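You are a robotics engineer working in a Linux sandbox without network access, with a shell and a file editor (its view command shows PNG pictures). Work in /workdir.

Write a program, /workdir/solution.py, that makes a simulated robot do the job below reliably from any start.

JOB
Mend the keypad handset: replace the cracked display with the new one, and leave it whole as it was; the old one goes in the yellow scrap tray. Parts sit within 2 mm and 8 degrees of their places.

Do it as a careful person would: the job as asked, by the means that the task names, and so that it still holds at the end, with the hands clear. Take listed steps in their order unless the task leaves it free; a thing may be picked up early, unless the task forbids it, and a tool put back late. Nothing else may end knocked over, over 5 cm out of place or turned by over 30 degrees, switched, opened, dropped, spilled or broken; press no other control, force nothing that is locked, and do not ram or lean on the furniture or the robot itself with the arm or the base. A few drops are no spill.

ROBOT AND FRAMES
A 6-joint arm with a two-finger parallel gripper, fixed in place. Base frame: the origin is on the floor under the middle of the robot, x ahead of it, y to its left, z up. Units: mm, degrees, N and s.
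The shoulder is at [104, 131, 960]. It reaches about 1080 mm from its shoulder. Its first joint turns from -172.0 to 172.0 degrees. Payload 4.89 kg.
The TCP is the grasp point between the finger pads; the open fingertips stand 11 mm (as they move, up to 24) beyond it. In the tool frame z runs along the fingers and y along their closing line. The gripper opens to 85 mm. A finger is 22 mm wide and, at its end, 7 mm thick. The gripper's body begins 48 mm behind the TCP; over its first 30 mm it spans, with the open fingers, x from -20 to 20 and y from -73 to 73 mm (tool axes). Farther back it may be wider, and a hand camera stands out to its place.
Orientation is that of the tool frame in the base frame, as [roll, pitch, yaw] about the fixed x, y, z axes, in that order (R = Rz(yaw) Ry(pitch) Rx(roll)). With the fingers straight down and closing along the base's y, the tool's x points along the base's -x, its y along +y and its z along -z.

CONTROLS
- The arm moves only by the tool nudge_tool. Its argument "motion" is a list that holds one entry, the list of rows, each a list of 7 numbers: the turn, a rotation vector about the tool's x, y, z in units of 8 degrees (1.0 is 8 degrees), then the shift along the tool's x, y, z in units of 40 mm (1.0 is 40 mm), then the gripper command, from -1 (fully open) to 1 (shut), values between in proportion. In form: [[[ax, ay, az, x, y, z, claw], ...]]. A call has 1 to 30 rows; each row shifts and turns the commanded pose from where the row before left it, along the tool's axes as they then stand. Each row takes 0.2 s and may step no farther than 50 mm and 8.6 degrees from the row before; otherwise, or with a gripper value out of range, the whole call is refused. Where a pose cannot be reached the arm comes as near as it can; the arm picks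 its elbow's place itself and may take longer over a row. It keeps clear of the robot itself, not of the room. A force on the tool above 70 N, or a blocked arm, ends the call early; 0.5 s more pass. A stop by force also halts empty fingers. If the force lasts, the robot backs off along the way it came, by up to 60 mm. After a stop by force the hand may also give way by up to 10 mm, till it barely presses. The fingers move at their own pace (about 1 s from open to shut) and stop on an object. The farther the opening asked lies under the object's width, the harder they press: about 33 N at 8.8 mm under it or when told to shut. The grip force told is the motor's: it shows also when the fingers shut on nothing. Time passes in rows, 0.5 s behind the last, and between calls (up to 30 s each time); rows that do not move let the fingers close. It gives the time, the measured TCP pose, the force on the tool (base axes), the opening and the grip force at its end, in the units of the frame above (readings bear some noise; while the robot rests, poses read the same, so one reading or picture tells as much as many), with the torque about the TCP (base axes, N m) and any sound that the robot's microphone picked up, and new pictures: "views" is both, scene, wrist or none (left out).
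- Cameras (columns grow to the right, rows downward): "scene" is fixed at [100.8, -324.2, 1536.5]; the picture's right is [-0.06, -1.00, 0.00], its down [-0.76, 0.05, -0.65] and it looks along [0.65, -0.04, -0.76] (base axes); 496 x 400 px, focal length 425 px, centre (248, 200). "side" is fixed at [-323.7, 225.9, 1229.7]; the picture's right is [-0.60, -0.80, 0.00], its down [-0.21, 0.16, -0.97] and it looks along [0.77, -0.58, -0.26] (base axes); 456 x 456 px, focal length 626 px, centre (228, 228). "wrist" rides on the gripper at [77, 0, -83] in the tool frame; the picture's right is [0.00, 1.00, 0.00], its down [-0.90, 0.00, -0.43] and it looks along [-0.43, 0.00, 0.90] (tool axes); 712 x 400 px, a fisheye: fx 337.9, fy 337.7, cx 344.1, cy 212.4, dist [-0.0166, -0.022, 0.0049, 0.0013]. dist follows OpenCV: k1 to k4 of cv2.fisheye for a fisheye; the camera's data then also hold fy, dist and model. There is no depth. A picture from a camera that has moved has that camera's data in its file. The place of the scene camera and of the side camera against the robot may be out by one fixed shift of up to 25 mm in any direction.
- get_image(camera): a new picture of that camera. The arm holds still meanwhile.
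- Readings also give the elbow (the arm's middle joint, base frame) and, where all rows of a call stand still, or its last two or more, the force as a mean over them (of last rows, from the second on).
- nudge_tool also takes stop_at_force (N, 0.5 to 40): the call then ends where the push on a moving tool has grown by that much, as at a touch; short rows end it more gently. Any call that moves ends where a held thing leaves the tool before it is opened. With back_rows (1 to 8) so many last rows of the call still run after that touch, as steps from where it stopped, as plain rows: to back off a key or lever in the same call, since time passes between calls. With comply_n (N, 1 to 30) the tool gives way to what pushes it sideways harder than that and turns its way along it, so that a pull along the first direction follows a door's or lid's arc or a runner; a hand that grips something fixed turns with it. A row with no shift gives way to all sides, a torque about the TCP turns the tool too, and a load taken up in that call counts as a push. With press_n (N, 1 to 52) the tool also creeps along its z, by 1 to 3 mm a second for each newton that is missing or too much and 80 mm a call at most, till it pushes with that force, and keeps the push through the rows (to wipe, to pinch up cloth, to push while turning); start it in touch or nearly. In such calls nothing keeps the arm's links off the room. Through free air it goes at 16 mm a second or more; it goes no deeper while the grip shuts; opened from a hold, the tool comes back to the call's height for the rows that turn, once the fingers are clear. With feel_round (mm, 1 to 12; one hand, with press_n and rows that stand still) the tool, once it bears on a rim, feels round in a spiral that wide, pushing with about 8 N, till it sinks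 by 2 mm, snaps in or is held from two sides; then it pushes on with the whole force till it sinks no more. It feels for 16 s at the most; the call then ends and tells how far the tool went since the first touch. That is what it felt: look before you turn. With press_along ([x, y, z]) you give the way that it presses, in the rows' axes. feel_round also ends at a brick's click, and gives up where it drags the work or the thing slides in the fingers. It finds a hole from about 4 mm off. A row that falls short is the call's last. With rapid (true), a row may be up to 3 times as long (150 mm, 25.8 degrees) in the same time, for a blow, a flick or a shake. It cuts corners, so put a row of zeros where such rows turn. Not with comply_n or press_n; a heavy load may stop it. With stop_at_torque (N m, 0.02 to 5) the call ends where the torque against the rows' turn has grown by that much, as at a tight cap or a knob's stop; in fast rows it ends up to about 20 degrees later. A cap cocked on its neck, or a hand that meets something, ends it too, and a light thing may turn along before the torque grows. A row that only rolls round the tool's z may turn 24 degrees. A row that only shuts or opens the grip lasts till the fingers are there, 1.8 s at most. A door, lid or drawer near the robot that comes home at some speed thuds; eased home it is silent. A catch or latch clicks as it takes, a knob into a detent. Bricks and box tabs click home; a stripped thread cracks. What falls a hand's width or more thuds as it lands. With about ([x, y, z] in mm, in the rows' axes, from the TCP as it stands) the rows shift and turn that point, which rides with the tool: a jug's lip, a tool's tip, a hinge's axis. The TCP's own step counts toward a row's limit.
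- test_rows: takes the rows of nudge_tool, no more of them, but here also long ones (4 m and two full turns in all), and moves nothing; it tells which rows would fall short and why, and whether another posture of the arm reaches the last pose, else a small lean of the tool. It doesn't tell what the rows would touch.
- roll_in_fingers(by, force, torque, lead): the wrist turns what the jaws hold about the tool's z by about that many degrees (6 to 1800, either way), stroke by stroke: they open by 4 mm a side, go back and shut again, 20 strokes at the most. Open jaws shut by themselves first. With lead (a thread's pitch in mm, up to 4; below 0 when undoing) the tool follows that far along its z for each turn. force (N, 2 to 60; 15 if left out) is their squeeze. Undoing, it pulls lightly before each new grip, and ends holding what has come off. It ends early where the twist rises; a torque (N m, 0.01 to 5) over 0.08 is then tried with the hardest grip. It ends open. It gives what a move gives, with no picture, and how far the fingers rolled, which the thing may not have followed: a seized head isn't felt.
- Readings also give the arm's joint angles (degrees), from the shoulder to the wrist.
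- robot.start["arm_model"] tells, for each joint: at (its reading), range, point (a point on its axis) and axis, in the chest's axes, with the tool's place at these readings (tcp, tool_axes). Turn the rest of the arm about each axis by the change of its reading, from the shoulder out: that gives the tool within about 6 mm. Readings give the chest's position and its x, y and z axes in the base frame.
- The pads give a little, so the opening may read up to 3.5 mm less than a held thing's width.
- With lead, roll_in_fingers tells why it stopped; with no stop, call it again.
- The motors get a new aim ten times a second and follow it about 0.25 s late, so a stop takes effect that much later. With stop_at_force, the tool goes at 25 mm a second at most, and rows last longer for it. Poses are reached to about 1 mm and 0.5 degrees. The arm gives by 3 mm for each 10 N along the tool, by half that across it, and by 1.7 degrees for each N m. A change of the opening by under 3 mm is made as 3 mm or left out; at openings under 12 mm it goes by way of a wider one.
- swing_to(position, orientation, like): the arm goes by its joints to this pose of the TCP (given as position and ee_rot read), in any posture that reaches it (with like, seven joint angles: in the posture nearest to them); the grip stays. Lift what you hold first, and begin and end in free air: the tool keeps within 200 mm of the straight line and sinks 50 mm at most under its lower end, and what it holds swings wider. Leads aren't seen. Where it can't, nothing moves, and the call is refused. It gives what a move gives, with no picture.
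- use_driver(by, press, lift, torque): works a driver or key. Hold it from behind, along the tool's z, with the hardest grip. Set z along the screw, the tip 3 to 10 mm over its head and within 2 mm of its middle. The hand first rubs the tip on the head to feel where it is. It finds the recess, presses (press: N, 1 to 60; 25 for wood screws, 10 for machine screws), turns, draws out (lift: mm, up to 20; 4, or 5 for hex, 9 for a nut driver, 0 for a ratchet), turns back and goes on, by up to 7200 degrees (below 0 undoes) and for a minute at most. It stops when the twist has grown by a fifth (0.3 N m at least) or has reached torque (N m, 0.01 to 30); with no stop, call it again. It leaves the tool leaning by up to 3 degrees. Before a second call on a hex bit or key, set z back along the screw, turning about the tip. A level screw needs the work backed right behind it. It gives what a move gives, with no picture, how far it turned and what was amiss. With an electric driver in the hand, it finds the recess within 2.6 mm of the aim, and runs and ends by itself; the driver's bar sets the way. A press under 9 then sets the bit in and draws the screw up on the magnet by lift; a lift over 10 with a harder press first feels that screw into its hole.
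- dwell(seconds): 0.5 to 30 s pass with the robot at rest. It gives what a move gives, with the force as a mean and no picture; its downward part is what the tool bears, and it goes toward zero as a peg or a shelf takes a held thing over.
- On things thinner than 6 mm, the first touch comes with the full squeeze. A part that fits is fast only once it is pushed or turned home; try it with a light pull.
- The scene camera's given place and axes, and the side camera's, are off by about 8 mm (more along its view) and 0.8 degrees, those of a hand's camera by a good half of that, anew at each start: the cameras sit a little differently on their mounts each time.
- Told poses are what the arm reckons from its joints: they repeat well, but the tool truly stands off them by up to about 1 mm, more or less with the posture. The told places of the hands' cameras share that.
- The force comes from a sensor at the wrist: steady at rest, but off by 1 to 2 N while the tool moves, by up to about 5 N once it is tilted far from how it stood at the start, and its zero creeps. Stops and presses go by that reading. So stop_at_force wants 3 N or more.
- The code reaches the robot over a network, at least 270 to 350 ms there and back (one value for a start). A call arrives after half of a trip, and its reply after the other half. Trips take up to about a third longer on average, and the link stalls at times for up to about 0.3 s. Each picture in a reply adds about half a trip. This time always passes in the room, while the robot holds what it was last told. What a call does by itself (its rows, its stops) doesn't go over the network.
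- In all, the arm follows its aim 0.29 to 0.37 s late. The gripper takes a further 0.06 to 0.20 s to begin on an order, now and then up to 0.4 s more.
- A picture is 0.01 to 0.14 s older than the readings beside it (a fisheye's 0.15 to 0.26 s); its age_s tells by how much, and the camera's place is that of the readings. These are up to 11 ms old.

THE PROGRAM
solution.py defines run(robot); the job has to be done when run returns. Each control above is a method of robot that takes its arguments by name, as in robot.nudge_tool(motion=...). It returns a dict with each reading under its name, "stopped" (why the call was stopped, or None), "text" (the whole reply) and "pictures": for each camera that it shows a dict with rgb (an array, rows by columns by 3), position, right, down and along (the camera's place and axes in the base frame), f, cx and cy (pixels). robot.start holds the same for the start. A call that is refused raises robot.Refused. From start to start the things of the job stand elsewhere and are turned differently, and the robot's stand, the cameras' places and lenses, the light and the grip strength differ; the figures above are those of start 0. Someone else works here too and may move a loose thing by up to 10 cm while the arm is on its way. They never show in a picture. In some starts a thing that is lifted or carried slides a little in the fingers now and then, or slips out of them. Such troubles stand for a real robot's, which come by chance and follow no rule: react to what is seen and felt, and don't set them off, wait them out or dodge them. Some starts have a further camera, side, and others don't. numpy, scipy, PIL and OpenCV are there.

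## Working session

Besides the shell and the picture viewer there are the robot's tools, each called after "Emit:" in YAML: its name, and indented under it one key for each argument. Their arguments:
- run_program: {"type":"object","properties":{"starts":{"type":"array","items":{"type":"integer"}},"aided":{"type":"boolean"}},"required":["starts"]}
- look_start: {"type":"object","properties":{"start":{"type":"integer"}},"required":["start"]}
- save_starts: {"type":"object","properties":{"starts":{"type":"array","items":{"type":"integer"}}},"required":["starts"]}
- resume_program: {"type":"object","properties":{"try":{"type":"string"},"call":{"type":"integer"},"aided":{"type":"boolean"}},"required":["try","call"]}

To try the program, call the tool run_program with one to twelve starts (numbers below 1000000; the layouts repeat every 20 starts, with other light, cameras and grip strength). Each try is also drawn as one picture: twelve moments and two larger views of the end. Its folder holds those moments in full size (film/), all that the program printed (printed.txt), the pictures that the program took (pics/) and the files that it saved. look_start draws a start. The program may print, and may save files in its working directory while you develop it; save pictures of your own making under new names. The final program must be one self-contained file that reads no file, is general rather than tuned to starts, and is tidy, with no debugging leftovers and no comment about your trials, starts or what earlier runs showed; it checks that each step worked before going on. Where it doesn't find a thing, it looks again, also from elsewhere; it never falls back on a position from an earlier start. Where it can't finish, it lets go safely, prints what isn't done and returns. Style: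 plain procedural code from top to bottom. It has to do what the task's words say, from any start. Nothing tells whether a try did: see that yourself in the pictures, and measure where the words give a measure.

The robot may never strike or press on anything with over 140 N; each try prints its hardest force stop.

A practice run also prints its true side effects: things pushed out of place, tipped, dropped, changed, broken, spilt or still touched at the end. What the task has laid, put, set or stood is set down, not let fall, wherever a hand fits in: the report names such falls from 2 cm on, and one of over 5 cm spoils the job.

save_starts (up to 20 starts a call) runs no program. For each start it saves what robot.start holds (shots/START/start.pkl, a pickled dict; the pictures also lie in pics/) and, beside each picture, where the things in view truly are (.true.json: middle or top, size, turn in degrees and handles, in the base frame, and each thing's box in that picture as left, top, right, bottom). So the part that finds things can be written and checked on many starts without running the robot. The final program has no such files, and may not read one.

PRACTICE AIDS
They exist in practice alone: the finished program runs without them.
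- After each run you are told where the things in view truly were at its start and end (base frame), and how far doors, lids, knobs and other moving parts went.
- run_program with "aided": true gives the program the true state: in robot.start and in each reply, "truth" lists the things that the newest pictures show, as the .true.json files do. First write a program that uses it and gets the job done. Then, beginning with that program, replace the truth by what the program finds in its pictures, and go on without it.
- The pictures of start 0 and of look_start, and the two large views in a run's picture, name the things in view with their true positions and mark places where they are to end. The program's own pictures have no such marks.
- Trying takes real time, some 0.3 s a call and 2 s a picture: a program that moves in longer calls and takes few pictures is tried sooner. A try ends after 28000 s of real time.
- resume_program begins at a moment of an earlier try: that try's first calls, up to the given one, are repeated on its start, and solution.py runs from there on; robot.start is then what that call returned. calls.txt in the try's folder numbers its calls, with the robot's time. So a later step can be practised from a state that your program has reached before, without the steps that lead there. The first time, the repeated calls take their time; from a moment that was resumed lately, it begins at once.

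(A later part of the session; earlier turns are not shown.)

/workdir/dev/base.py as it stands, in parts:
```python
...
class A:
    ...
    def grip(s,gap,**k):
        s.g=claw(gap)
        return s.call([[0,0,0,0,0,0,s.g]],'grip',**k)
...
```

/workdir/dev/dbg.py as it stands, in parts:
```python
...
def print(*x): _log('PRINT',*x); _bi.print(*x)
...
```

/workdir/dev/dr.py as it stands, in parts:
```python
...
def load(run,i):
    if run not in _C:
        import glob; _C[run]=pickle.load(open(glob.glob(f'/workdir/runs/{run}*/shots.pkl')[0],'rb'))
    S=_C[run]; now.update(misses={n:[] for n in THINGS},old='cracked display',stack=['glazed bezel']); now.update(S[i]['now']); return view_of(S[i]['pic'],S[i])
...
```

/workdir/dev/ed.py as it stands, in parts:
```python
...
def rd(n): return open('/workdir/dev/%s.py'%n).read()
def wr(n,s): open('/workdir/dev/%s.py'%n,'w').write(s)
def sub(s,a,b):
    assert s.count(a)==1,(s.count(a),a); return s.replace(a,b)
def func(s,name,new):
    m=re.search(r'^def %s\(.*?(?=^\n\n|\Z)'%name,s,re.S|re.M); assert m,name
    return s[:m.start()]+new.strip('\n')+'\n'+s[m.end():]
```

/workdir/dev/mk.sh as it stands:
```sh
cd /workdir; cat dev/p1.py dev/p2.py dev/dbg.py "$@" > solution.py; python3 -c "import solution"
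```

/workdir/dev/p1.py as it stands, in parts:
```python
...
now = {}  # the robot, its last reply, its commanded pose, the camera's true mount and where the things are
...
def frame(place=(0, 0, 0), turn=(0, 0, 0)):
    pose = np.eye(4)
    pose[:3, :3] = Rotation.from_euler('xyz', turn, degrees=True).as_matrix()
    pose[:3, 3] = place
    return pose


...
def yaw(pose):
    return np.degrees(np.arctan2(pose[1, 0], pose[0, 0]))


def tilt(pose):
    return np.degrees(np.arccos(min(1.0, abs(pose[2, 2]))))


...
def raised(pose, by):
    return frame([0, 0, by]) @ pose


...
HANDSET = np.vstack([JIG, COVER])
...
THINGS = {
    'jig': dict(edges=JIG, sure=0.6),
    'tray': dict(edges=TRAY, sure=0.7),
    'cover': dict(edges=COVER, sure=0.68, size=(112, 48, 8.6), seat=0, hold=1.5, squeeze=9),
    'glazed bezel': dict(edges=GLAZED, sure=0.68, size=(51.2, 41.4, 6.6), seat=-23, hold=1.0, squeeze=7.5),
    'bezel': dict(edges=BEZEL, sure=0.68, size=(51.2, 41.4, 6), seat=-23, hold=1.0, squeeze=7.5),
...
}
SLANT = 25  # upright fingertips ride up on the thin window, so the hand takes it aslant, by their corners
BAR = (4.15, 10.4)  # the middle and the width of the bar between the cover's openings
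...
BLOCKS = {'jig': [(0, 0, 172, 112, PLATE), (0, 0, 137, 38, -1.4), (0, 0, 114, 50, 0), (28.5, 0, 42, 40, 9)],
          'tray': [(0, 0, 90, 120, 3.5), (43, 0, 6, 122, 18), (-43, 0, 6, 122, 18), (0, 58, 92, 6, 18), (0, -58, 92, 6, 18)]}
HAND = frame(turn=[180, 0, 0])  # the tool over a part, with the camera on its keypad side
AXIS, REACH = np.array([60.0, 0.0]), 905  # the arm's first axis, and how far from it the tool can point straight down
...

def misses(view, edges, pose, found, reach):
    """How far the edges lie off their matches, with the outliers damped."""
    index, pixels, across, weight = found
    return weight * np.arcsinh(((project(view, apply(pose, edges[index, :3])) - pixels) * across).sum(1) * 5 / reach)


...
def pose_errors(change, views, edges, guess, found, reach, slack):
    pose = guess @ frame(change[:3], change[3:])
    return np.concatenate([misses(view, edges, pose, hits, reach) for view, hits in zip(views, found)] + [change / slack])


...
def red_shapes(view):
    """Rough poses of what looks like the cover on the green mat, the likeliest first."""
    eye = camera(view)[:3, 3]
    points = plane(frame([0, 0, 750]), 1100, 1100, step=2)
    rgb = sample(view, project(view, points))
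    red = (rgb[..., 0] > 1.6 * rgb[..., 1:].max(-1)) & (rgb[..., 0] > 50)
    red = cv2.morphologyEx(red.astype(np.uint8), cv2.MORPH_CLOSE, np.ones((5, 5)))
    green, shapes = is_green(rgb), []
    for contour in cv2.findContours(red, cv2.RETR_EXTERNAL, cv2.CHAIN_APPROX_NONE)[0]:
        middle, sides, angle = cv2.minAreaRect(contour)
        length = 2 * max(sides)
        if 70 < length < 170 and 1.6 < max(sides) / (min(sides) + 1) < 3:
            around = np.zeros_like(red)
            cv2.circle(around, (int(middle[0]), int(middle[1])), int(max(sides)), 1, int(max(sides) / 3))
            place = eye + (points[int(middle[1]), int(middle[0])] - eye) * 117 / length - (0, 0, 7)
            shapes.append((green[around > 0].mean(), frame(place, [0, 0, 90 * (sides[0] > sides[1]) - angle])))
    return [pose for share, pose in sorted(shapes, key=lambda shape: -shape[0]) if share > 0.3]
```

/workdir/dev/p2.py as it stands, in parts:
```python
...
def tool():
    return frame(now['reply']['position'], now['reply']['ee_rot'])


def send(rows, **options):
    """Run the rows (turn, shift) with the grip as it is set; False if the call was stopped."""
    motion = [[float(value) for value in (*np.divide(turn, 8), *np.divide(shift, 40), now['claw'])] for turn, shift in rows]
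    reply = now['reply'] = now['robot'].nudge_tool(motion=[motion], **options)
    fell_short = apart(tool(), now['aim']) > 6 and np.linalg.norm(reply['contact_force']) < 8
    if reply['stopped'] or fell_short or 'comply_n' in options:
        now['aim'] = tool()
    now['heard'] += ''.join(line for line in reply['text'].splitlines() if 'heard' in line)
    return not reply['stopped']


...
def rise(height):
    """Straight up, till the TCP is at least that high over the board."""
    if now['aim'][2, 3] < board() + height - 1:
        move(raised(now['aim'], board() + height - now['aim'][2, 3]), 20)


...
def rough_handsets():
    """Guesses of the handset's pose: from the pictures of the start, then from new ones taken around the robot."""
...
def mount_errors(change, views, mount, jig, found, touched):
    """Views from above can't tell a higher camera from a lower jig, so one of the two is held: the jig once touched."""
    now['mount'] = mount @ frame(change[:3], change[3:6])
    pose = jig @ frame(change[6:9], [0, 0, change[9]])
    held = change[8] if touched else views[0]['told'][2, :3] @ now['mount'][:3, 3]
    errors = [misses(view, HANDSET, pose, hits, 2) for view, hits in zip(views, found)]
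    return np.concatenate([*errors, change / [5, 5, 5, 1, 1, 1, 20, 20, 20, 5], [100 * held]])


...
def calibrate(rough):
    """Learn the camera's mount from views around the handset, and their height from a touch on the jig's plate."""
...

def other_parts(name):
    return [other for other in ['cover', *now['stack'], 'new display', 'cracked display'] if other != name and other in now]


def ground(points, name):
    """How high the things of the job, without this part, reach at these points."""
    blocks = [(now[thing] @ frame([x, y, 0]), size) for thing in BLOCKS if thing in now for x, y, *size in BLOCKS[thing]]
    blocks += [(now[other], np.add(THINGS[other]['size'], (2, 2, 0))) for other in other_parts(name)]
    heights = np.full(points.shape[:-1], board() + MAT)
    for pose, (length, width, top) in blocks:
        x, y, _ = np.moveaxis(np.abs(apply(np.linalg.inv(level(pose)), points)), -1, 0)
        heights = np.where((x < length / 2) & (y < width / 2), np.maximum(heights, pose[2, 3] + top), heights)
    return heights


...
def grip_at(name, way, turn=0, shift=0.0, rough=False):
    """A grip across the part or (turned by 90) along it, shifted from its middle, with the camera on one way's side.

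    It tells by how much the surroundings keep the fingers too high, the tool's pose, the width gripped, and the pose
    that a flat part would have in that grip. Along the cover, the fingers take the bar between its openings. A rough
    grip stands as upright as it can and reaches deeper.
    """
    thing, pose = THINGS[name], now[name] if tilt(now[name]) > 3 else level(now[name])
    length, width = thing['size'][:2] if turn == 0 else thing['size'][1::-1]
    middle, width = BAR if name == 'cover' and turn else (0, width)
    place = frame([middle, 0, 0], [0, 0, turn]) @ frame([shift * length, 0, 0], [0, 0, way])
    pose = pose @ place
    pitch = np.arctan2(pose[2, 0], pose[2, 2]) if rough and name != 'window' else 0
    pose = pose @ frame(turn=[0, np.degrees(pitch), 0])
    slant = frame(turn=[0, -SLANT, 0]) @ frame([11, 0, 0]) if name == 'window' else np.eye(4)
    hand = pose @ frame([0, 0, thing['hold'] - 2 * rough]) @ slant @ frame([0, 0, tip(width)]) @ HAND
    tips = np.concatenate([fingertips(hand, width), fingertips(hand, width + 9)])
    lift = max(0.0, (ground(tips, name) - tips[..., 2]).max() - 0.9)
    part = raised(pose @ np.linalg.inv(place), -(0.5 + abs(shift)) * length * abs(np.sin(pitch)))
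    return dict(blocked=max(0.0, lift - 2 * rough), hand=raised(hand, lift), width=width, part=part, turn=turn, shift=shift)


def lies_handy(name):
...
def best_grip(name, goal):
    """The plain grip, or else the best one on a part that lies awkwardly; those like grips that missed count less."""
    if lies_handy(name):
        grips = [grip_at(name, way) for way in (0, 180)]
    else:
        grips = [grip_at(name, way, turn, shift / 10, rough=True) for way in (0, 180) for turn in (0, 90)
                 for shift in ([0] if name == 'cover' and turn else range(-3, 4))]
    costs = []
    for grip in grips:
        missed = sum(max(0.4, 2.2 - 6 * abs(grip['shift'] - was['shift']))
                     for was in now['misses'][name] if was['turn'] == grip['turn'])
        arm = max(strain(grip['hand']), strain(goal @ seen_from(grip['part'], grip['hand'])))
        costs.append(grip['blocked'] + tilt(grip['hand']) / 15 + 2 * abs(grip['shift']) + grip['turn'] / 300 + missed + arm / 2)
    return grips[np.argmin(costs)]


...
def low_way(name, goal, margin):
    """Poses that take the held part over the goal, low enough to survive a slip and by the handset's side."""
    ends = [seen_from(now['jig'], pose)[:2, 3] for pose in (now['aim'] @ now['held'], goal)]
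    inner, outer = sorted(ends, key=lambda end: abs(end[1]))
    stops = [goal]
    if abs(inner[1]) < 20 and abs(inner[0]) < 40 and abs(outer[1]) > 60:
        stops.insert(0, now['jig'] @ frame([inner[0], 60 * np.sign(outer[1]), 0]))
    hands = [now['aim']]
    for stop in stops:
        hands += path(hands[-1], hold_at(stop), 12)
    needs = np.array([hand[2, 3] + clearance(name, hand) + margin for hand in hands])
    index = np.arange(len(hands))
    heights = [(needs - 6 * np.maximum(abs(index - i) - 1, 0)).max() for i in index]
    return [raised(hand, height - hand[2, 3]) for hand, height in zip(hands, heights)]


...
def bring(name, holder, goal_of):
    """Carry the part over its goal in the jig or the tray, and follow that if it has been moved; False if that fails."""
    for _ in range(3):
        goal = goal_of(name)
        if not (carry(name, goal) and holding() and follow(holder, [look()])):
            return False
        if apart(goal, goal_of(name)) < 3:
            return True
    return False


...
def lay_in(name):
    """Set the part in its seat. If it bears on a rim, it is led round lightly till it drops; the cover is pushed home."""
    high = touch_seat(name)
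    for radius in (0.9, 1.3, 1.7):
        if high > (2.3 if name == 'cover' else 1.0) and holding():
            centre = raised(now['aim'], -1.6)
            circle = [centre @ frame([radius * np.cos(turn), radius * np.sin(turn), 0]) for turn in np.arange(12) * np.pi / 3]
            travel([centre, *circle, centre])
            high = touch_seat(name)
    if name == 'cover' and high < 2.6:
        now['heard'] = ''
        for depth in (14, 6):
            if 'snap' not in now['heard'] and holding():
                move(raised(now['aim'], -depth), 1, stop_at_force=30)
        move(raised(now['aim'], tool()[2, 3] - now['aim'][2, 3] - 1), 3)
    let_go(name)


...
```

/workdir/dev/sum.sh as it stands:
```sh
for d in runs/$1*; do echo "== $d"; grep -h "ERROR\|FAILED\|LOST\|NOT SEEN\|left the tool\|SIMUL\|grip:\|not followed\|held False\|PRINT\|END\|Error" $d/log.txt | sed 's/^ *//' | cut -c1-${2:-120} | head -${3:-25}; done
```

Emit:
run_program:
  starts: [112,116,117,118,119,120,122,123]

```text
start 112: the program ran to its end; ended at 684 s after 348 calls; force stops 0; side effects: none; picture: runs/028_start112/film.png
truly, at the start (base frame, mm): rubber keypad middle [635.0, -494.0, 769.0], turned 180.0 degrees; new display middle [525.0, -468.0, 752.0], turned -177.0 degrees; white display bezel middle [635.0, -546.0, 768.0], turned 180.0 degrees; clear display window middle [635.0, -546.0, 771.0], turned 180.0 degrees; red front cover middle [635.0, -523.0, 769.0], turned 180.0 degrees; cracked display middle [635.0, -546.0, 767.0], turned 180.0 degrees; scrap top [790.0, -448.0, 747.0], turned 180.0 degrees
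truly, at the end (base frame, mm): rubber keypad middle [635.0, -494.0, 769.0], turned 180.0 degrees; new display middle [635.0, -546.0, 767.0], turned 180.0 degrees; white display bezel middle [635.0, -546.0, 768.0], turned 180.0 degrees; clear display window middle [635.0, -545.0, 771.0], turned 180.0 degrees; red front cover middle [635.0, -523.0, 769.0], turned 180.0 degrees; cracked display middle [790.0, -448.0, 749.0], turned 180.0 degrees; scrap top [790.0, -448.0, 747.0], turned 180.0 degrees; clamped keypad handset middle [635.0, -523.0, 755.0], turned 180.0 degrees; green parts mat middle [635.0, -513.0, 745.0], turned -180.0 degrees; yellow scrap tray middle [790.0, -448.0, 752.0], turned 180.0 degrees; keypad handset leaflet middle [622.0, -824.0, 873.0], turned 177.0 degrees
Done: the new display is in, the cover has snapped on and the cracked display lies in the tray.

start 116: the program ran to its end; ended at 817 s after 409 calls; force stops 0; side effects: none; picture: runs/028_start116/film.png
truly, at the start (base frame, mm): rubber keypad middle [585.0, -444.0, 769.0], turned 180.0 degrees; new display middle [475.0, -418.0, 752.0], turned -177.0 degrees; white display bezel middle [585.0, -496.0, 768.0], turned 180.0 degrees; clear display window middle [585.0, -496.0, 771.0], turned 180.0 degrees; red front cover middle [585.0, -473.0, 769.0], turned 180.0 degrees; cracked display middle [585.0, -496.0, 767.0], turned 180.0 degrees; scrap top [740.0, -398.0, 747.0], turned 180.0 degrees; green parts mat middle [585.0, -463.0, 745.0], turned 180.0 degrees; clamped keypad handset middle [585.0, -473.0, 755.0], turned 180.0 degrees; yellow scrap tray middle [740.0, -398.0, 752.0], turned 180.0 degrees
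truly, at the end (base frame, mm): rubber keypad middle [585.0, -445.0, 769.0], turned 180.0 degrees; new display middle [585.0, -496.0, 767.0], turned -180.0 degrees; white display bezel middle [585.0, -496.0, 768.0], turned 180.0 degrees; clear display window middle [585.0, -495.0, 771.0], turned 180.0 degrees; red front cover middle [585.0, -473.0, 769.0], turned -180.0 degrees; cracked display middle [740.0, -397.0, 749.0], turned 180.0 degrees; scrap top [740.0, -398.0, 747.0], turned 180.0 degrees; clamped keypad handset middle [585.0, -473.0, 755.0], turned 180.0 degrees; green parts mat middle [585.0, -463.0, 745.0], turned -180.0 degrees; yellow scrap tray middle [740.0, -398.0, 752.0], turned 180.0 degrees; keypad handset leaflet middle [560.0, -768.0, 873.0], turned -164.0 degrees
Done: the new display is in, the cover has snapped on and the cracked display lies in the tray.

start 117: the program ran to its end; ended at 886 s after 431 calls; force stops 0; side effects: none; picture: runs/028_start117/film.png
truly, at the start (base frame, mm): rubber keypad middle [635.0, -494.0, 769.0], turned 180.0 degrees; new display middle [525.0, -468.0, 752.0], turned -177.0 degrees; white display bezel middle [635.0, -546.0, 768.0], turned 180.0 degrees; clear display window middle [635.0, -546.0, 771.0], turned 180.0 degrees; red front cover middle [635.0, -523.0, 769.0], turned 180.0 degrees; cracked display middle [635.0, -546.0, 767.0], turned 180.0 degrees; scrap top [790.0, -448.0, 747.0], turned 180.0 degrees; red phone middle [-10.0, -701.0, 807.0], turned 180.0 degrees; clamped keypad handset middle [635.0, -523.0, 755.0], turned 180.0 degrees; green parts mat middle [635.0, -513.0, 745.0], turned 180.0 degrees
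truly, at the end (base frame, mm): rubber keypad middle [635.0, -495.0, 769.0], turned 180.0 degrees; new display middle [635.0, -546.0, 767.0], turned -180.0 degrees; white display bezel middle [635.0, -546.0, 768.0], turned 180.0 degrees; clear display window middle [634.0, -546.0, 771.0], turned 180.0 degrees; red front cover middle [635.0, -523.0, 769.0], turned -180.0 degrees; cracked display middle [790.0, -448.0, 749.0], turned 180.0 degrees; scrap top [790.0, -448.0, 747.0], turned 180.0 degrees; clamped keypad handset middle [635.0, -523.0, 755.0], turned 180.0 degrees; green parts mat middle [635.0, -513.0, 745.0], turned 180.0 degrees; yellow scrap tray middle [790.0, -448.0, 752.0], turned 180.0 degrees; keypad handset leaflet middle [737.0, -828.0, 873.0], turned -163.0 degrees
Done: the new display is in, the cover has snapped on and the cracked display lies in the tray.

start 118: the program ran to its end; ended at 708 s after 361 calls; force stops 0; side effects: none; picture: runs/028_start118/film.png
truly, at the start (base frame, mm): rubber keypad middle [635.0, -494.0, 769.0], turned 180.0 degrees; new display middle [525.0, -468.0, 752.0], turned -177.0 degrees; white display bezel middle [635.0, -546.0, 768.0], turned 180.0 degrees; clear display window middle [635.0, -546.0, 771.0], turned 180.0 degrees; red front cover middle [635.0, -523.0, 769.0], turned 180.0 degrees; cracked display middle [635.0, -546.0, 767.0], turned 180.0 degrees; scrap top [790.0, -448.0, 747.0], turned 180.0 degrees; red phone middle [-10.0, -701.0, 807.0], turned 180.0 degrees; blue phone middle [-88.0, -701.0, 807.0], turned -180.0 degrees
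truly, at the end (base frame, mm): rubber keypad middle [635.0, -495.0, 769.0], turned -180.0 degrees; new display middle [635.0, -546.0, 767.0], turned 180.0 degrees; white display bezel middle [635.0, -546.0, 768.0], turned 180.0 degrees; clear display window middle [635.0, -546.0, 771.0], turned -180.0 degrees; red front cover middle [635.0, -523.0, 769.0], turned -180.0 degrees; cracked display middle [790.0, -448.0, 749.0], turned 180.0 degrees; scrap top [790.0, -447.0, 747.0], turned 180.0 degrees; clamped keypad handset middle [635.0, -523.0, 755.0], turned 180.0 degrees; green parts mat middle [635.0, -513.0, 745.0], turned -180.0 degrees; yellow scrap tray middle [790.0, -447.0, 752.0], turned 180.0 degrees; keypad handset leaflet middle [624.0, -816.0, 873.0], turned 174.0 degrees
Done: the new display is in, the cover has snapped on and the cracked display lies in the tray.

start 119: the program ran to its end; ended at 578 s after 298 calls; force stops 0; side effects: none; picture: runs/028_start119/film.png
truly, at the start (base frame, mm): rubber keypad middle [585.0, -444.0, 769.0], turned 180.0 degrees; new display middle [475.0, -418.0, 752.0], turned -177.0 degrees; white display bezel middle [585.0, -496.0, 768.0], turned 180.0 degrees; clear display window middle [585.0, -496.0, 771.0], turned 180.0 degrees; red front cover middle [585.0, -473.0, 769.0], turned 180.0 degrees; cracked display middle [585.0, -496.0, 767.0], turned 180.0 degrees; scrap top [740.0, -398.0, 747.0], turned 180.0 degrees; green parts mat middle [585.0, -463.0, 745.0], turned 180.0 degrees; clamped keypad handset middle [585.0, -473.0, 755.0], turned 180.0 degrees; yellow scrap tray middle [740.0, -398.0, 752.0], turned 180.0 degrees
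truly, at the end (base frame, mm): rubber keypad middle [585.0, -442.0, 769.0], turned -180.0 degrees; new display middle [585.0, -494.0, 767.0], turned 180.0 degrees; white display bezel middle [585.0, -494.0, 768.0], turned -180.0 degrees; clear display window middle [586.0, -494.0, 771.0], turned 180.0 degrees; red front cover middle [585.0, -471.0, 769.0], turned -180.0 degrees; cracked display middle [740.0, -397.0, 749.0], turned -179.0 degrees; scrap top [740.0, -397.0, 747.0], turned 180.0 degrees; clamped keypad handset middle [585.0, -471.0, 755.0], turned 180.0 degrees; green parts mat middle [585.0, -462.0, 745.0], turned 180.0 degrees; yellow scrap tray middle [740.0, -397.0, 752.0], turned 180.0 degrees; keypad handset leaflet middle [497.0, -728.0, 873.0], turned -176.0 degrees
Done: the new display is in, the cover has snapped on and the cracked display lies in the tray.

start 120: the program ran to its end; ended at 375 s after 183 calls; force stops 0; side effects: none; picture: runs/028_start120/film.png
truly, at the start (base frame, mm): rubber keypad middle [635.0, -444.0, 769.0], turned 180.0 degrees; new display middle [525.0, -418.0, 752.0], turned -177.0 degrees; white display bezel middle [635.0, -496.0, 768.0], turned 180.0 degrees; clear display window middle [635.0, -496.0, 771.0], turned 180.0 degrees; red front cover middle [635.0, -473.0, 769.0], turned 180.0 degrees; cracked display middle [635.0, -496.0, 767.0], turned 180.0 degrees; scrap top [790.0, -398.0, 747.0], turned 180.0 degrees
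truly, at the end (base frame, mm): rubber keypad middle [635.0, -445.0, 769.0], turned -180.0 degrees; new display middle [635.0, -496.0, 767.0], turned 180.0 degrees; white display bezel middle [635.0, -496.0, 768.0], turned 180.0 degrees; clear display window middle [635.0, -496.0, 771.0], turned 180.0 degrees; red front cover middle [635.0, -473.0, 769.0], turned -180.0 degrees; cracked display middle [790.0, -397.0, 749.0], turned 180.0 degrees; scrap top [790.0, -398.0, 747.0], turned 180.0 degrees; clamped keypad handset middle [635.0, -473.0, 755.0], turned -180.0 degrees; green parts mat middle [635.0, -463.0, 745.0], turned -180.0 degrees; yellow scrap tray middle [790.0, -398.0, 752.0], turned 180.0 degrees; keypad handset leaflet middle [606.0, -755.0, 873.0], turned -172.0 degrees
Done: the new display is in, the cover has snapped on and the cracked display lies in the tray.

start 122: the program ran to its end; ended at 459 s after 226 calls; force stops 0; side effects: none; picture: runs/028_start122/film.png
truly, at the start (base frame, mm): rubber keypad middle [685.0, -544.0, 769.0], turned 180.0 degrees; new display middle [575.0, -518.0, 752.0], turned -177.0 degrees; white display bezel middle [685.0, -596.0, 768.0], turned 180.0 degrees; clear display window middle [685.0, -596.0, 771.0], turned 180.0 degrees; red front cover middle [685.0, -573.0, 769.0], turned 180.0 degrees; cracked display middle [685.0, -596.0, 767.0], turned 180.0 degrees; scrap top [840.0, -498.0, 747.0], turned 180.0 degrees
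truly, at the end (base frame, mm): rubber keypad middle [685.0, -545.0, 769.0], turned 180.0 degrees; new display middle [685.0, -596.0, 767.0], turned 180.0 degrees; white display bezel middle [685.0, -596.0, 768.0], turned 180.0 degrees; clear display window middle [685.0, -596.0, 771.0], turned 180.0 degrees; red front cover middle [685.0, -573.0, 769.0], turned -180.0 degrees; cracked display middle [820.0, -485.0, 749.0], turned -180.0 degrees; scrap top [840.0, -498.0, 747.0], turned 180.0 degrees; clamped keypad handset middle [685.0, -573.0, 755.0], turned 180.0 degrees; green parts mat middle [685.0, -563.0, 745.0], turned 180.0 degrees; yellow scrap tray middle [840.0, -498.0, 752.0], turned 180.0 degrees; keypad handset leaflet middle [651.0, -852.0, 873.0], turned 178.0 degrees
Done: the new display is in, the cover has snapped on and the cracked display lies in the tray.

start 123: the program ran to its end; ended at 473 s after 240 calls; force stops 0; side effects: none; picture: runs/028_start123/film.png
truly, at the start (base frame, mm): rubber keypad middle [585.0, -444.0, 769.0], turned 180.0 degrees; new display middle [475.0, -418.0, 752.0], turned -177.0 degrees; white display bezel middle [585.0, -496.0, 768.0], turned 180.0 degrees; clear display window middle [585.0, -496.0, 771.0], turned 180.0 degrees; red front cover middle [585.0, -473.0, 769.0], turned 180.0 degrees; cracked display middle [585.0, -496.0, 767.0], turned 180.0 degrees; scrap top [740.0, -398.0, 747.0], turned 180.0 degrees; green parts mat middle [585.0, -463.0, 745.0], turned 180.0 degrees; clamped keypad handset middle [585.0, -473.0, 755.0], turned 180.0 degrees
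truly, at the end (base frame, mm): rubber keypad middle [585.0, -445.0, 769.0], turned 180.0 degrees; new display middle [585.0, -496.0, 767.0], turned -180.0 degrees; white display bezel middle [585.0, -496.0, 768.0], turned 180.0 degrees; clear display window middle [585.0, -496.0, 771.0], turned 180.0 degrees; red front cover middle [585.0, -473.0, 769.0], turned -180.0 degrees; cracked display middle [740.0, -398.0, 749.0], turned 180.0 degrees; scrap top [740.0, -398.0, 747.0], turned 180.0 degrees; clamped keypad handset middle [585.0, -473.0, 755.0], turned 180.0 degrees; green parts mat middle [585.0, -463.0, 745.0], turned -180.0 degrees; yellow scrap tray middle [740.0, -398.0, 752.0], turned 180.0 degrees; keypad handset leaflet middle [601.0, -764.0, 873.0], turned 173.0 degrees
Done: the new display is in, the cover has snapped on and the cracked display lies in the tray.
```

```bash
cd /workdir && sh dev/sum.sh 028 130 30
```

```text
== runs/028_start112
SIMULATED DROP at [ -9.97 121.61  -8.5 ] [0.   0.   0.12]
LOST
SIMULATED DROP at [-22.62  50.31   5.24] [-0.5   0.    0.34]
LOST
LINE-UP FAILED
LOST
grip: blocked 0.0 90 -0.1 [-22.93  56.47   6.65] [-0.17  0.   90.02] wrist -58
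SIMULATED DROP at [ -5.87 112.44  -9.69] [ 0.1  -0.27  0.12]
LOST
SIMULATED DROP at [-4.27 73.38 -6.5 ] [0.   0.   0.45]
LOST
LINE-UP FAILED
LOST
grip: blocked 0.0 90 0.0 [-3.19 73.29  1.28] [-0.02  0.   89.76] wrist -58
SIMULATED DROP at [  1.5  108.85  -8.94] [-0.1  -0.12 -0.24]
LOST
PRINT Done: the new display is in, the cover has snapped on and the cracked display lies in the tray.
END calls 348 pics 65 t 683.6 real 976 cpu 74
== runs/028_start116
SIMULATED DROP at [ -8.76 133.23  -7.8 ] [ 0.    0.   -0.05]
LOST
SIMULATED DROP at [  1.94 -83.71   1.  ] [-0.   -0.1   0.03]
LOST
LOST
SIMULATED DROP at [-13.76  66.74  -0.49] [-0.1   0.2   0.43]
LOST
LINE-UP FAILED
LOST
grip: blocked 0.0 90 0.1 [-13.48  68.01   0.96] [-0.41 -0.   90.1 ] wrist -59
SIMULATED DROP at [-5.92 98.51 -7.79] [ 0.   -0.41  0.1 ]
LOST
SIMULATED DROP at [-26.6  -88.47   1.  ] [0.   0.   0.01]
LOST
LINE-UP FAILED
LOST
grip: blocked 0.0 90 0.0 [-22.08 -88.98   1.14] [ -0.     0.   -89.53] wrist 129
SIMULATED DROP at [  4.07 116.45  -8.6 ] [-0.4   0.1  59.67]
LOST
LINE-UP FAILED
LOST
PICK FAILED
PICK FAILED
grip: blocked 0.0 90 0.0 [  6.39 118.05   4.34] [  0.37   0.   148.46] wrist -119
SIMULATED DROP at [-32.2  -94.98   0.8 ] [-0.1  -0.   -0.36]
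LOST
LINE-UP FAILED
LOST
PRINT Done: the new display is in, the cover has snapped on and the cracked display lies in the tray.
END calls 409 pics 75 t 817.2 real 1244 cpu 79
== runs/028_start117
#45 [737.4, -563.6, 784.0] [179.8, 0.1, 90.0] F [0.4, 0.0, 0.0] gap 38.7 0.3 ['stopped in row 12: the held thing left the tool; th
LOST
SIMULATED DROP at [-20.74  70.2   -1.7 ] [-0.    0.    0.01]
LOST
grip: blocked 0.0 90 0.0 [-19.42  69.57   1.59] [ 0.19  0.   90.23] wrist -59
SIMULATED DROP at [-11.38 116.76  -7.49] [-0.1   0.19  0.23]
LOST
SIMULATED DROP at [ 80.13 144.3    2.68] [-0.18  2.42 -0.36]
LOST
measure bezel v30 NOT SEEN at [ 78.36 145.58 -16.74] [-16.18  -0.16   1.57] 
measure bezel v35 NOT SEEN at [ -3.94 -92.38   5.36] [-7.41 -1.4   2.1 ] 
measure bezel v37 NOT SEEN at [24.47  7.82 10.77] [10.47  6.93 -2.02] 
measure bezel v39 NOT SEEN at [ 78.36 145.58 -16.74] [-16.18  -0.16   1.57] 
measure bezel v43 NOT SEEN at [25.01 -8.73 11.9 ] [-10.62   6.08   2.11] 
measure bezel v46 NOT SEEN at [ -3.86 -98.86  -3.98] [-11.31  -7.79   6.21] 
measure bezel v48 NOT SEEN at [25.18  8.56 11.43] [10.44  7.17 -1.78] 
ERROR inspect the bezel was not found
ERROR measure the bezel was not found
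ERROR inspect the bezel was not found
ERROR put_aside the bezel was not found
grip: blocked 0.0 90 -0.1 [ 77.9  150.3   10.68] [-0.26 -8.7  91.57] wrist -60
PICK FAILED
grip: blocked 0.0 90 -0.3 [ 78.7  142.96  11.13] [-0.09 -8.83 91.56] wrist -59
PICK FAILED
grip: blocked 0.7 90 0.0 [ 78.7  154.19  10.68] [-0.23 -8.82 91.58] wrist -60
SIMULATED DROP at [ 16.19 150.94  -3.36] [-3.88 -0.47  0.2 ]
LOST
grip: blocked 0.0 0 -0.1 [ 11.96 150.25   1.77] [ -0.   -25.     0.11] wrist 28
grip: blocked 0.0 90 0.0 [ 79.18 144.91   2.42] [-0.55  0.   90.45] wrist -58
grip: blocked 0.0 0 0.0 [  0.3  210.5    1.97] [ -0.   -25.    -0.15] wrist 23
== runs/028_start118
SIMULATED DROP at [ -0.19 -49.66  13.98] [0.   0.1  0.03]
LOST
grip: blocked 0.0 90 0.0 [  3.9  -49.24   9.19] [-0.    0.   88.76] wrist -50
SIMULATED DROP at [-23.6  -96.06   0.95] [ 0.1  -0.   -0.84]
SIMULATED DROP at [ 16.14 -52.2   16.08] [-2.02 -8.13 23.26]
LOST
grip: blocked 0.0 90 0.0 [ 24.62 -54.42  12.69] [  2.67   0.   -74.82] wrist 115
SIMULATED DROP at [25.83 91.18 -8.48] [-0.2   0.3   1.95]
LOST
LINE-UP FAILED
LOST
grip: blocked 0.0 0 0.0 [25.68 90.73  2.  ] [0.39 0.   0.65] wrist 32
SIMULATED DROP at [ -7.37 116.65 -10.1 ] [ 0.    0.   -0.18]
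LOST
LINE-UP FAILED
LOST
SIMULATED DROP at [-23.6   60.57   6.31] [-0.1   0.1  -0.46]
LOST
LINE-UP FAILED
LOST
grip: blocked 0.0 90 0.2 [-22.53  70.14   0.02] [ 0.14  0.   89.93] wrist -59
PRINT Done: the new display is in, the cover has snapped on and the cracked display lies in the tray.
END calls 361 pics 67 t 708.1 real 1055 cpu 79
== runs/028_start119
SIMULATED DROP at [  0.98 -40.1   14.07] [ 0.1  -0.    0.04]
LOST
grip: blocked 0.0 90 0.0 [  5.76 -51.52   9.57] [-0.    0.   89.58] wrist -51
SIMULATED DROP at [-13.05 -80.21   1.93] [ 0.    0.   -0.42]
grip: blocked 0.0 90 0.0 [-11.14 -80.99  10.89] [-6.2   0.   90.55] wrist -51
SIMULATED DROP at [-23.4   50.27  10.1 ] [0.   0.   0.09]
LOST
grip: blocked 0.0 90 0.0 [-23.2   49.36   5.38] [-0.    0.   89.46] wrist -58
PRINT Done: the new display is in, the cover has snapped on and the cracked display lies in the tray.
END calls 298 pics 58 t 577.4 real 867 cpu 52
== runs/028_start120
PRINT Done: the new display is in, the cover has snapped on and the cracked display lies in the tray.
END calls 183 pics 41 t 374.9 real 583 cpu 32
== runs/028_start122
SIMULATED DROP at [56.93 65.48 14.56] [-0.   0.3 44.5]
LOST
grip: blocked 0.0 0 0.0 [65.97 67.68 12.41] [ 6.79  0.   30.44] wrist 5
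SIMULATED DROP at [-23.6   60.43   3.2 ] [-0.1   0.1   0.12]
LOST
grip: blocked 0.0 90 -0.1 [-23.59  57.21   5.56] [-0.3   0.   88.54] wrist -57
PRINT Done: the new display is in, the cover has snapped on and the cracked display lies in the tray.
END calls 226 pics 47 t 458.8 real 744 cpu 46
== runs/028_start123
SIMULATED DROP at [  0.88 -60.26  13.9 ] [ 0.2  -0.3   0.02]
LOST
LINE-UP FAILED
LOST
grip: blocked 0.0 90 0.0 [  4.49 -60.42   8.91] [-0.31  0.   91.03] wrist -51
PRINT Done: the new display is in, the cover has snapped on and the cracked display lies in the tray.
END calls 240 pics 48 t 472.9 real 751 cpu 47
```

View /workdir/runs/028_start117/film.png

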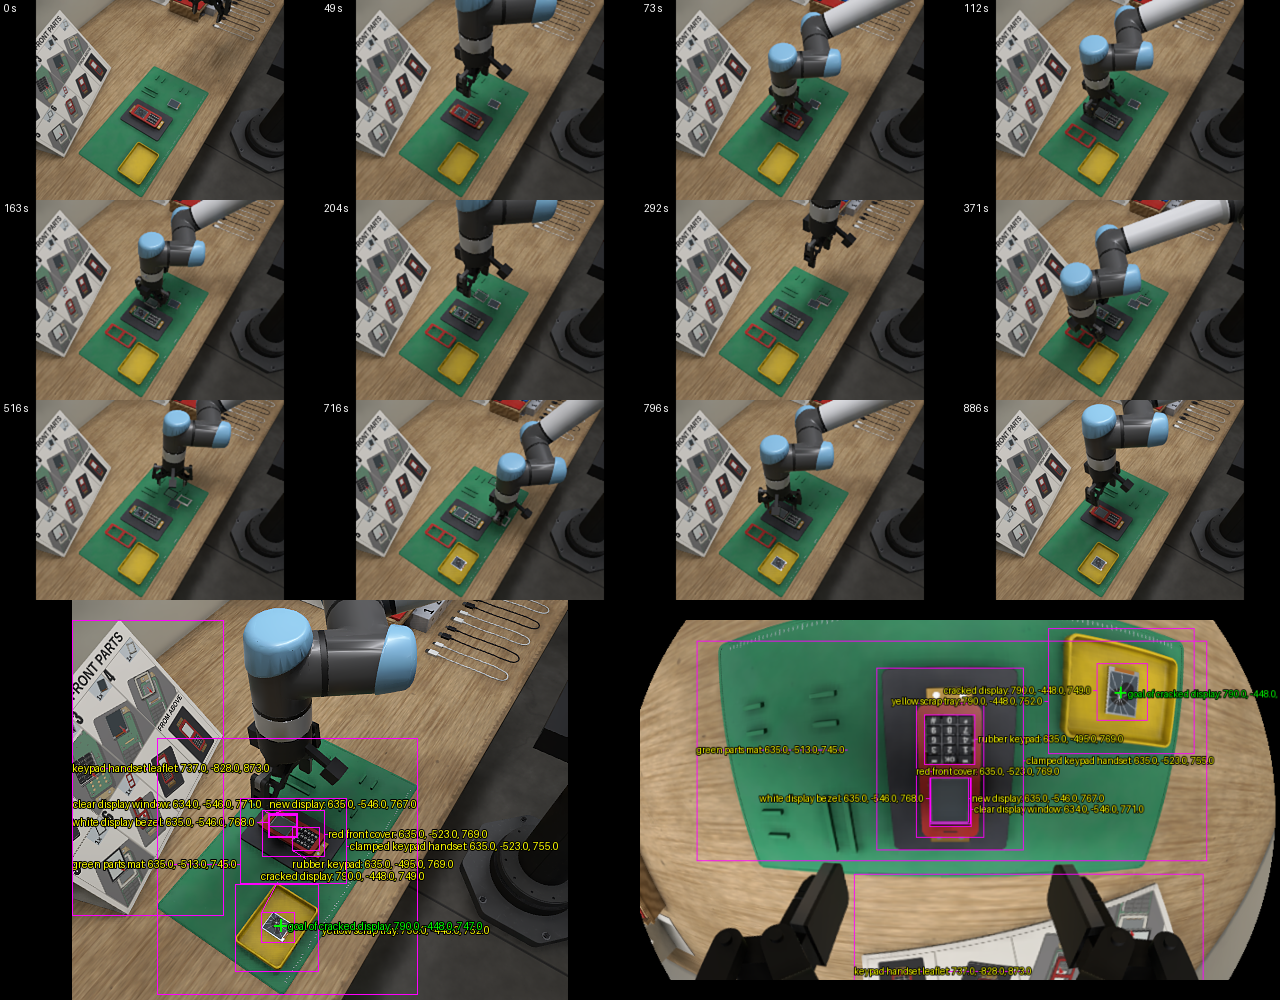

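```bash
cd /workdir && for d in runs/02[678]*; do echo "$d $(grep -h 'found new display' $d/log.txt | head -1 | cut -c1-70) | $(grep -h 'measure new display' $d/log.txt | head -1 | sed 's/^ *//' | cut -c20-80)"; done
python3 - <<'E'
import pickle,glob,numpy as np
for f in sorted(glob.glob('shots/*/start.pkl'))[:20]:
    s=pickle.load(open(f,'rb'))
    m=s['arm_model']
    if f.endswith('/0/start.pkl'): print(m); print([k for k in s])
    j=m['joints'][0] if isinstance(m,dict) and 'joints' in m else None
    print(f, s['position'], s.get('chest position'), j and j['point'], list(s['pictures']))
E
```

```text
runs/026_start25 found new display [ 55.63 109.21 -13.48] [0.52 0.28 3.06] |  v24 [ 77.88 109.95 -15.27] [-0.38  0.09  3.11] q [0.99 0.89]
runs/026_start26 found new display [ 55.14 109.83 -15.36] [0.45 0.55 3.08] |  v36 [ 78.12 109.66 -14.64] [-0.5  -0.28  3.  ] q [0.99 0.9 ]
runs/026_start27 found new display [ 55.33 109.72 -15.  ] [-0.4   0.54  2.98] |  v30 [ 77.71 110.11 -15.6 ] [-0.1   0.43  3.14] q [0.99 0.97]
runs/026_start28 found new display [ 55.05 109.81 -15.08] [0.05 0.72 3.4 ] |  v24 [ 78.42 109.48 -14.87] [-0.46 -0.44  2.93] q [0.99 0.91]
runs/026_start29 found new display [ 55.38 109.44 -14.18] [ 1.07 -0.14  2.91] |  v24 [ 77.64 110.15 -15.7 ] [0.05 0.65 3.14] q [1.   0.93] cr
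runs/026_start30 found new display [ 56.21 105.11  -9.34] [ 2.16 -0.62  2.62] |  v37 [ 77.73 110.15 -15.74] [0.6  1.11 3.13] q [0.98 0.92] cr
runs/027_start102 found new display [ 55.65 108.94 -12.59] [-0.04 -0.88  2.77] |  v24 [ 77.76 109.95 -15.18] [-0.08  0.01  2.98] q [0.99 0.93]
runs/027_start111 found new display [ 55.06 109.87 -15.35] [-0.08  0.48  3.14] |  v27 [ 78.38 109.95 -15.35] [-0.08 -0.39  3.02] q [0.99 0.89]
runs/027_start112 found new display [ 56.22 108.07  -9.6 ] [ 2.03 -0.38  2.75] | 
runs/027_start113 found new display [ 55.93 108.82 -11.76] [ 1.07 -0.43  2.86] |  v30 [ 77.9  109.99 -15.54] [0.25 0.1  3.02] q [0.99 0.93] cr
runs/027_start114 found new display [ 55.64 109.37 -13.9 ] [ 0.25 -0.19  2.85] |  v36 [ 78.13 109.99 -15.66] [-0.19  0.24  3.04] q [0.99 0.89]
runs/027_start115 found new display [ 55.67 108.73 -11.67] [1.   0.9  3.27] |  v24 [ 77.98 109.94 -15.27] [-0.32  0.36  3.15] q [0.99 0.91]
runs/027_start116 found new display [ 55.98 105.92 -10.08] [ 2.9  -0.03  2.82] | 
runs/027_start117 found new display [ 56.07 105.74  -9.83] [2.86 0.16 2.76] | 
runs/028_start112 found new display [ 55.85 108.48 -10.79] [ 1.5  -0.46  2.73] |  v29 [ 78.12 109.89 -15.26] [-0.35 -0.46  2.84] q [0.99 0.88]
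runs/028_start116 found new display [ 56.   108.33 -10.05] [ 2.34 -0.26  2.71] |  v31 [ 77.92 110.2  -15.8 ] [ 0.32 -0.22  3.03] q [0.96 0.78]
runs/028_start117 found new display [ 56.84 106.88  -6.47] [-0.13 -1.55  2.5 ] |  v78 [ 77.62 110.01 -15.56] [0.22 0.09 3.  ] q [0.99 0.87] cr
runs/028_start118 found new display [ 55.49 109.3  -13.81] [-0.07 -0.19  2.99] |  v33 [ 77.57 110.17 -15.88] [ 0.43 -0.76  2.95] q [0.99 0.9 ]
runs/028_start119 found new display [ 55.98 107.96  -9.08] [ 2.22 -0.5   2.67] |  v35 [ 77.9  109.98 -16.  ] [0.59 0.01 3.03] q [0.95 0.86] cr
runs/028_start120 found new display [ 55.48 109.29 -13.51] [-1.28 -0.88  2.96] |  v24 [ 77.84 110.09 -15.3 ] [-0.04 -0.33  2.96] q [1.   0.89]
runs/028_start122 found new display [ 55.03 109.82 -15.06] [0.46 0.66 3.15] |  v30 [ 78.26 109.91 -15.35] [-0.31 -0.56  2.92] q [1.  0.9] c
runs/028_start123 found new display [ 55.03 110.04 -15.31] [-0.41  0.31  3.21] |  v24 [ 77.58 110.44 -15.31] [-0.16 -0.65  2.95] q [0.99 0.89]
{'at': [-18.76, 1.19, 0.0, 101.01, 102.17, 90.01, -18.76], 'range': [[-170.0, 170.0], [-95.0, 112.0], [0.0, 0.0], [2.0, 164.0], [-66.0, 273.0], [-170.0, 170.0], [-175.0, 175.0]], 'point': [[60.0, 0.0, 0.0], [104.4, 130.7, 0.0], [104.4, 130.7, 0.0], [70.6, 3.8, 424.9], [433.4, -119.4, 342.1], [474.3, 0.8, 342.1], [568.9, -31.3, 242.0]], 'axis': [[0.0, 0.0, 1.0], [0.3216, 0.9469, 0.0], [0.0, 0.0, 0.0], [0.3216, 0.9469, 0.0], [-0.3216, -0.9469, 0.0], [-0.9469, 0.3216, 0.0006], [-0.0006, 0.0001, -1.0]], 'slides': [False, False, False, False, False, False, False], 'tcp': [568.8, -31.3, 100.0], 'tool_axes': [[-1.0, 0.0, 0.0006], [0.0, 1.0, 0.0001], [-0.0006, 0.0001, -1.0]]}
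['stopped', 'text', 'time_s', 'position', 'ee_rot', 'contact_force', 'wrist_torque', 'finger_gap', 'grasp_force', 'joint angles', 'elbow', 'chest position', 'chest axes', 'pictures', 'arm_model']
shots/0/start.pkl [568.8, -31.2, 1059.9] [0.0, 0.1, 960.1] None ['scene', 'wrist', 'side']
shots/1/start.pkl [556.9, 66.4, 991.3] [-0.1, 0.1, 960.0] None ['scene', 'wrist', 'side']
shots/10/start.pkl [621.3, -114.9, 1023.3] [-0.0, -0.0, 959.9] None ['scene', 'wrist', 'side']
shots/11/start.pkl [178.8, -503.8, 1019.9] [0.0, 0.0, 960.0] None ['scene', 'wrist', 'side']
shots/12/start.pkl [591.5, -51.2, 1077.8] [0.0, 0.0, 960.1] None ['scene', 'wrist', 'side']
shots/13/start.pkl [540.6, -7.8, 1013.6] [0.1, 0.1, 960.1] None ['scene', 'wrist', 'side']
shots/14/start.pkl [349.6, -326.7, 987.4] [0.1, -0.0, 960.1] None ['scene', 'wrist', 'side']
shots/15/start.pkl [77.4, -477.8, 1044.5] [-0.0, -0.0, 960.0] None ['scene', 'wrist', 'side']
shots/16/start.pkl [145.4, -491.4, 1029.3] [-0.1, -0.0, 959.9] None ['scene', 'wrist', 'side']
shots/17/start.pkl [388.0, -513.9, 1000.9] [0.0, 0.1, 960.2] None ['scene', 'wrist', 'side']
shots/18/start.pkl [272.6, -388.9, 987.9] [0.0, -0.1, 959.9] None ['scene', 'wrist', 'side']
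shots/19/start.pkl [524.9, -147.8, 1063.4] [0.1, 0.0, 960.1] None ['scene', 'wrist', 'side']
shots/2/start.pkl [517.0, -148.1, 1056.8] [0.0, -0.0, 960.2] None ['scene', 'wrist', 'side']
shots/3/start.pkl [69.4, -615.2, 1085.0] [-0.1, -0.0, 959.9] None ['scene', 'wrist', 'side']
shots/4/start.pkl [411.8, -213.9, 996.7] [-0.0, 0.2, 960.0] None ['scene', 'wrist', 'side']
shots/5/start.pkl [96.0, -436.2, 1045.2] [-0.1, 0.1, 960.0] None ['scene', 'wrist', 'side']
shots/6/start.pkl [499.9, -285.9, 999.2] [0.1, 0.2, 959.9] None ['scene', 'wrist', 'side']
shots/7/start.pkl [494.8, -154.0, 1086.1] [-0.3, -0.0, 960.0] None ['scene', 'wrist', 'side']
shots/8/start.pkl [98.7, -579.6, 1038.0] [0.0, -0.1, 960.1] None ['scene', 'wrist', 'side']
shots/9/start.pkl [618.8, -98.4, 1063.7] [-0.0, 0.1, 959.9] None ['scene', 'wrist', 'side']
```

```bash
cd /workdir && awk 'length>120{print FILENAME":"FNR": "length}' dev/p1.py dev/p2.py; python3 -m pyflakes --version 2>&1 | head -1; cat dev/ed.py
```

```text
dev/p1.py:126: 125
dev/p1.py:232: 122
dev/p2.py:53: 124
dev/p2.py:275: 124
dev/p2.py:280: 121
dev/p2.py:372: 124
dev/p2.py:399: 128
dev/p2.py:504: 121
dev/p2.py:548: 122
dev/p2.py:553: 126
python3.13: No module named pyflakes
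import re
def rd(n): return open('/workdir/dev/%s.py'%n).read()
def wr(n,s): open('/workdir/dev/%s.py'%n,'w').write(s)
def sub(s,a,b):
    assert s.count(a)==1,(s.count(a),a); return s.replace(a,b)
def func(s,name,new):
    m=re.search(r'^def %s\(.*?(?=^\n\n|\Z)'%name,s,re.S|re.M); assert m,name
    return s[:m.start()]+new.strip('\n')+'\n'+s[m.end():]
```

```bash
cd /workdir/dev && python3 - <<'E'
from ed import *
a,b=rd('p1'),rd('p2')
a=sub(a,"""SLANT = 25  # upright fingertips ride up on the thin window, so the hand takes it aslant, by their corners""",
"""SLANT = 25  # the thin window is taken aslant, by the fingertips' corners""")
a=sub(a,"""          'tray': [(0, 0, 90, 120, 3.5), (43, 0, 6, 122, 18), (-43, 0, 6, 122, 18), (0, 58, 92, 6, 18), (0, -58, 92, 6, 18)]}""",
"""          'tray': [(0, 0, 90, 120, 3.5), (43, 0, 6, 122, 18), (-43, 0, 6, 122, 18),
                   (0, 58, 92, 6, 18), (0, -58, 92, 6, 18)]}""")
a=sub(a,"""    return np.concatenate([misses(view, edges, pose, hits, reach) for view, hits in zip(views, found)] + [change / slack])""",
"""    errors = [edge_errors(view, edges, pose, hits, reach) for view, hits in zip(views, found)]
    return np.concatenate([*errors, change / slack])""")
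a=sub(a,"def misses(view","def edge_errors(view")
b=sub(b,"errors = [misses(view, HANDSET","errors = [edge_errors(view, HANDSET")
a=sub(a,'''    """Rough poses of what looks like the cover on the green mat, the likeliest first."""
''','''    """Rough poses of what looks like the cover on the green mat, the likeliest first.

    The picture is flattened onto a plane of usual bench height; the cover's apparent length tells its true distance.
    """
''')
b=sub(b,"""    motion = [[float(value) for value in (*np.divide(turn, 8), *np.divide(shift, 40), now['claw'])] for turn, shift in rows]
""","""    motion = [np.array([*turn / 8, *shift / 40, now['claw']]).tolist() for turn, shift in rows]
""")
b=sub(b,"""    blocks = [(now[thing] @ frame([x, y, 0]), size) for thing in BLOCKS if thing in now for x, y, *size in BLOCKS[thing]]
""","""    blocks = [(now[thing] @ frame([x, y, 0]), size)
              for thing in BLOCKS if thing in now for x, y, *size in BLOCKS[thing]]
""")
b=func(b,'other_parts','''
def other_parts(name):
    parts = ['cover', *now['stack'], 'new display', 'cracked display']
    return [other for other in parts if other != name and other in now]
''')
b=sub(b,"""    return dict(blocked=max(0.0, lift - 2 * rough), hand=raised(hand, lift), width=width, part=part, turn=turn, shift=shift)
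""","""    return dict(blocked=max(0.0, lift - 2 * rough), hand=raised(hand, lift), width=width, part=part,
                turn=turn, shift=shift)
""")
b=sub(b,"""        costs.append(grip['blocked'] + tilt(grip['hand']) / 15 + 2 * abs(grip['shift']) + grip['turn'] / 300 + missed + arm / 2)
""","""        unusual = tilt(grip['hand']) / 15 + 2 * abs(grip['shift']) + grip['turn'] / 300
        costs.append(grip['blocked'] + unusual + missed + arm / 2)
""")
b=sub(b,'''"""Carry the part over its goal in the jig or the tray, and follow that if it has been moved; False if that fails."""''',
'''"""Carry the part over its goal in the jig or the tray, following that if it has been moved; False on failure."""''')
b=sub(b,'''"""Set the part in its seat. If it bears on a rim, it is led round lightly till it drops; the cover is pushed home."""''',
'''"""Set the part in its seat. On a rim it is led round lightly till it sinks in; the cover is pushed home."""''')
b=sub(b,"""            circle = [centre @ frame([radius * np.cos(turn), radius * np.sin(turn), 0]) for turn in np.arange(12) * np.pi / 3]
""","""            circle = [centre @ frame([radius * np.cos(turn), radius * np.sin(turn), 0])
                      for turn in np.arange(12) * np.pi / 3]
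""")
b=sub(b,'''"""Poses that take the held part over the goal, low enough to survive a slip and by the handset's side."""''',
'''"""Poses that take the held part to the goal, low over everything and by way of the handset's side."""''')
wr('p1',a); wr('p2',b)
E
cd ..; awk 'length>120{print FILENAME":"FNR": "length}' dev/p1.py dev/p2.py
cat > dev/x7.py <<'E'

def _exp(robot):
    robot.start=dict(robot.start,pictures={})
    now.clear()
    now.update(robot=robot, reply=robot.start, mount=np.eye(4), claw=-1, held=None, heard='',
               misses={name: [] for name in THINGS}, stack=['glazed bezel'])
    now['aim'] = tool(); now['jig']=np.eye(4)
    for i,rough in enumerate(rough_handsets()):
        print('rough',rough[:3,3],round(yaw(rough)),'call',_N[0])
        if calibrate(rough): print('ok',now['jig'][:3,3],yaw(now['jig'])); break
    rise(150)
E
sh dev/mk.sh dev/x7.py
```

```text
(no output)
```

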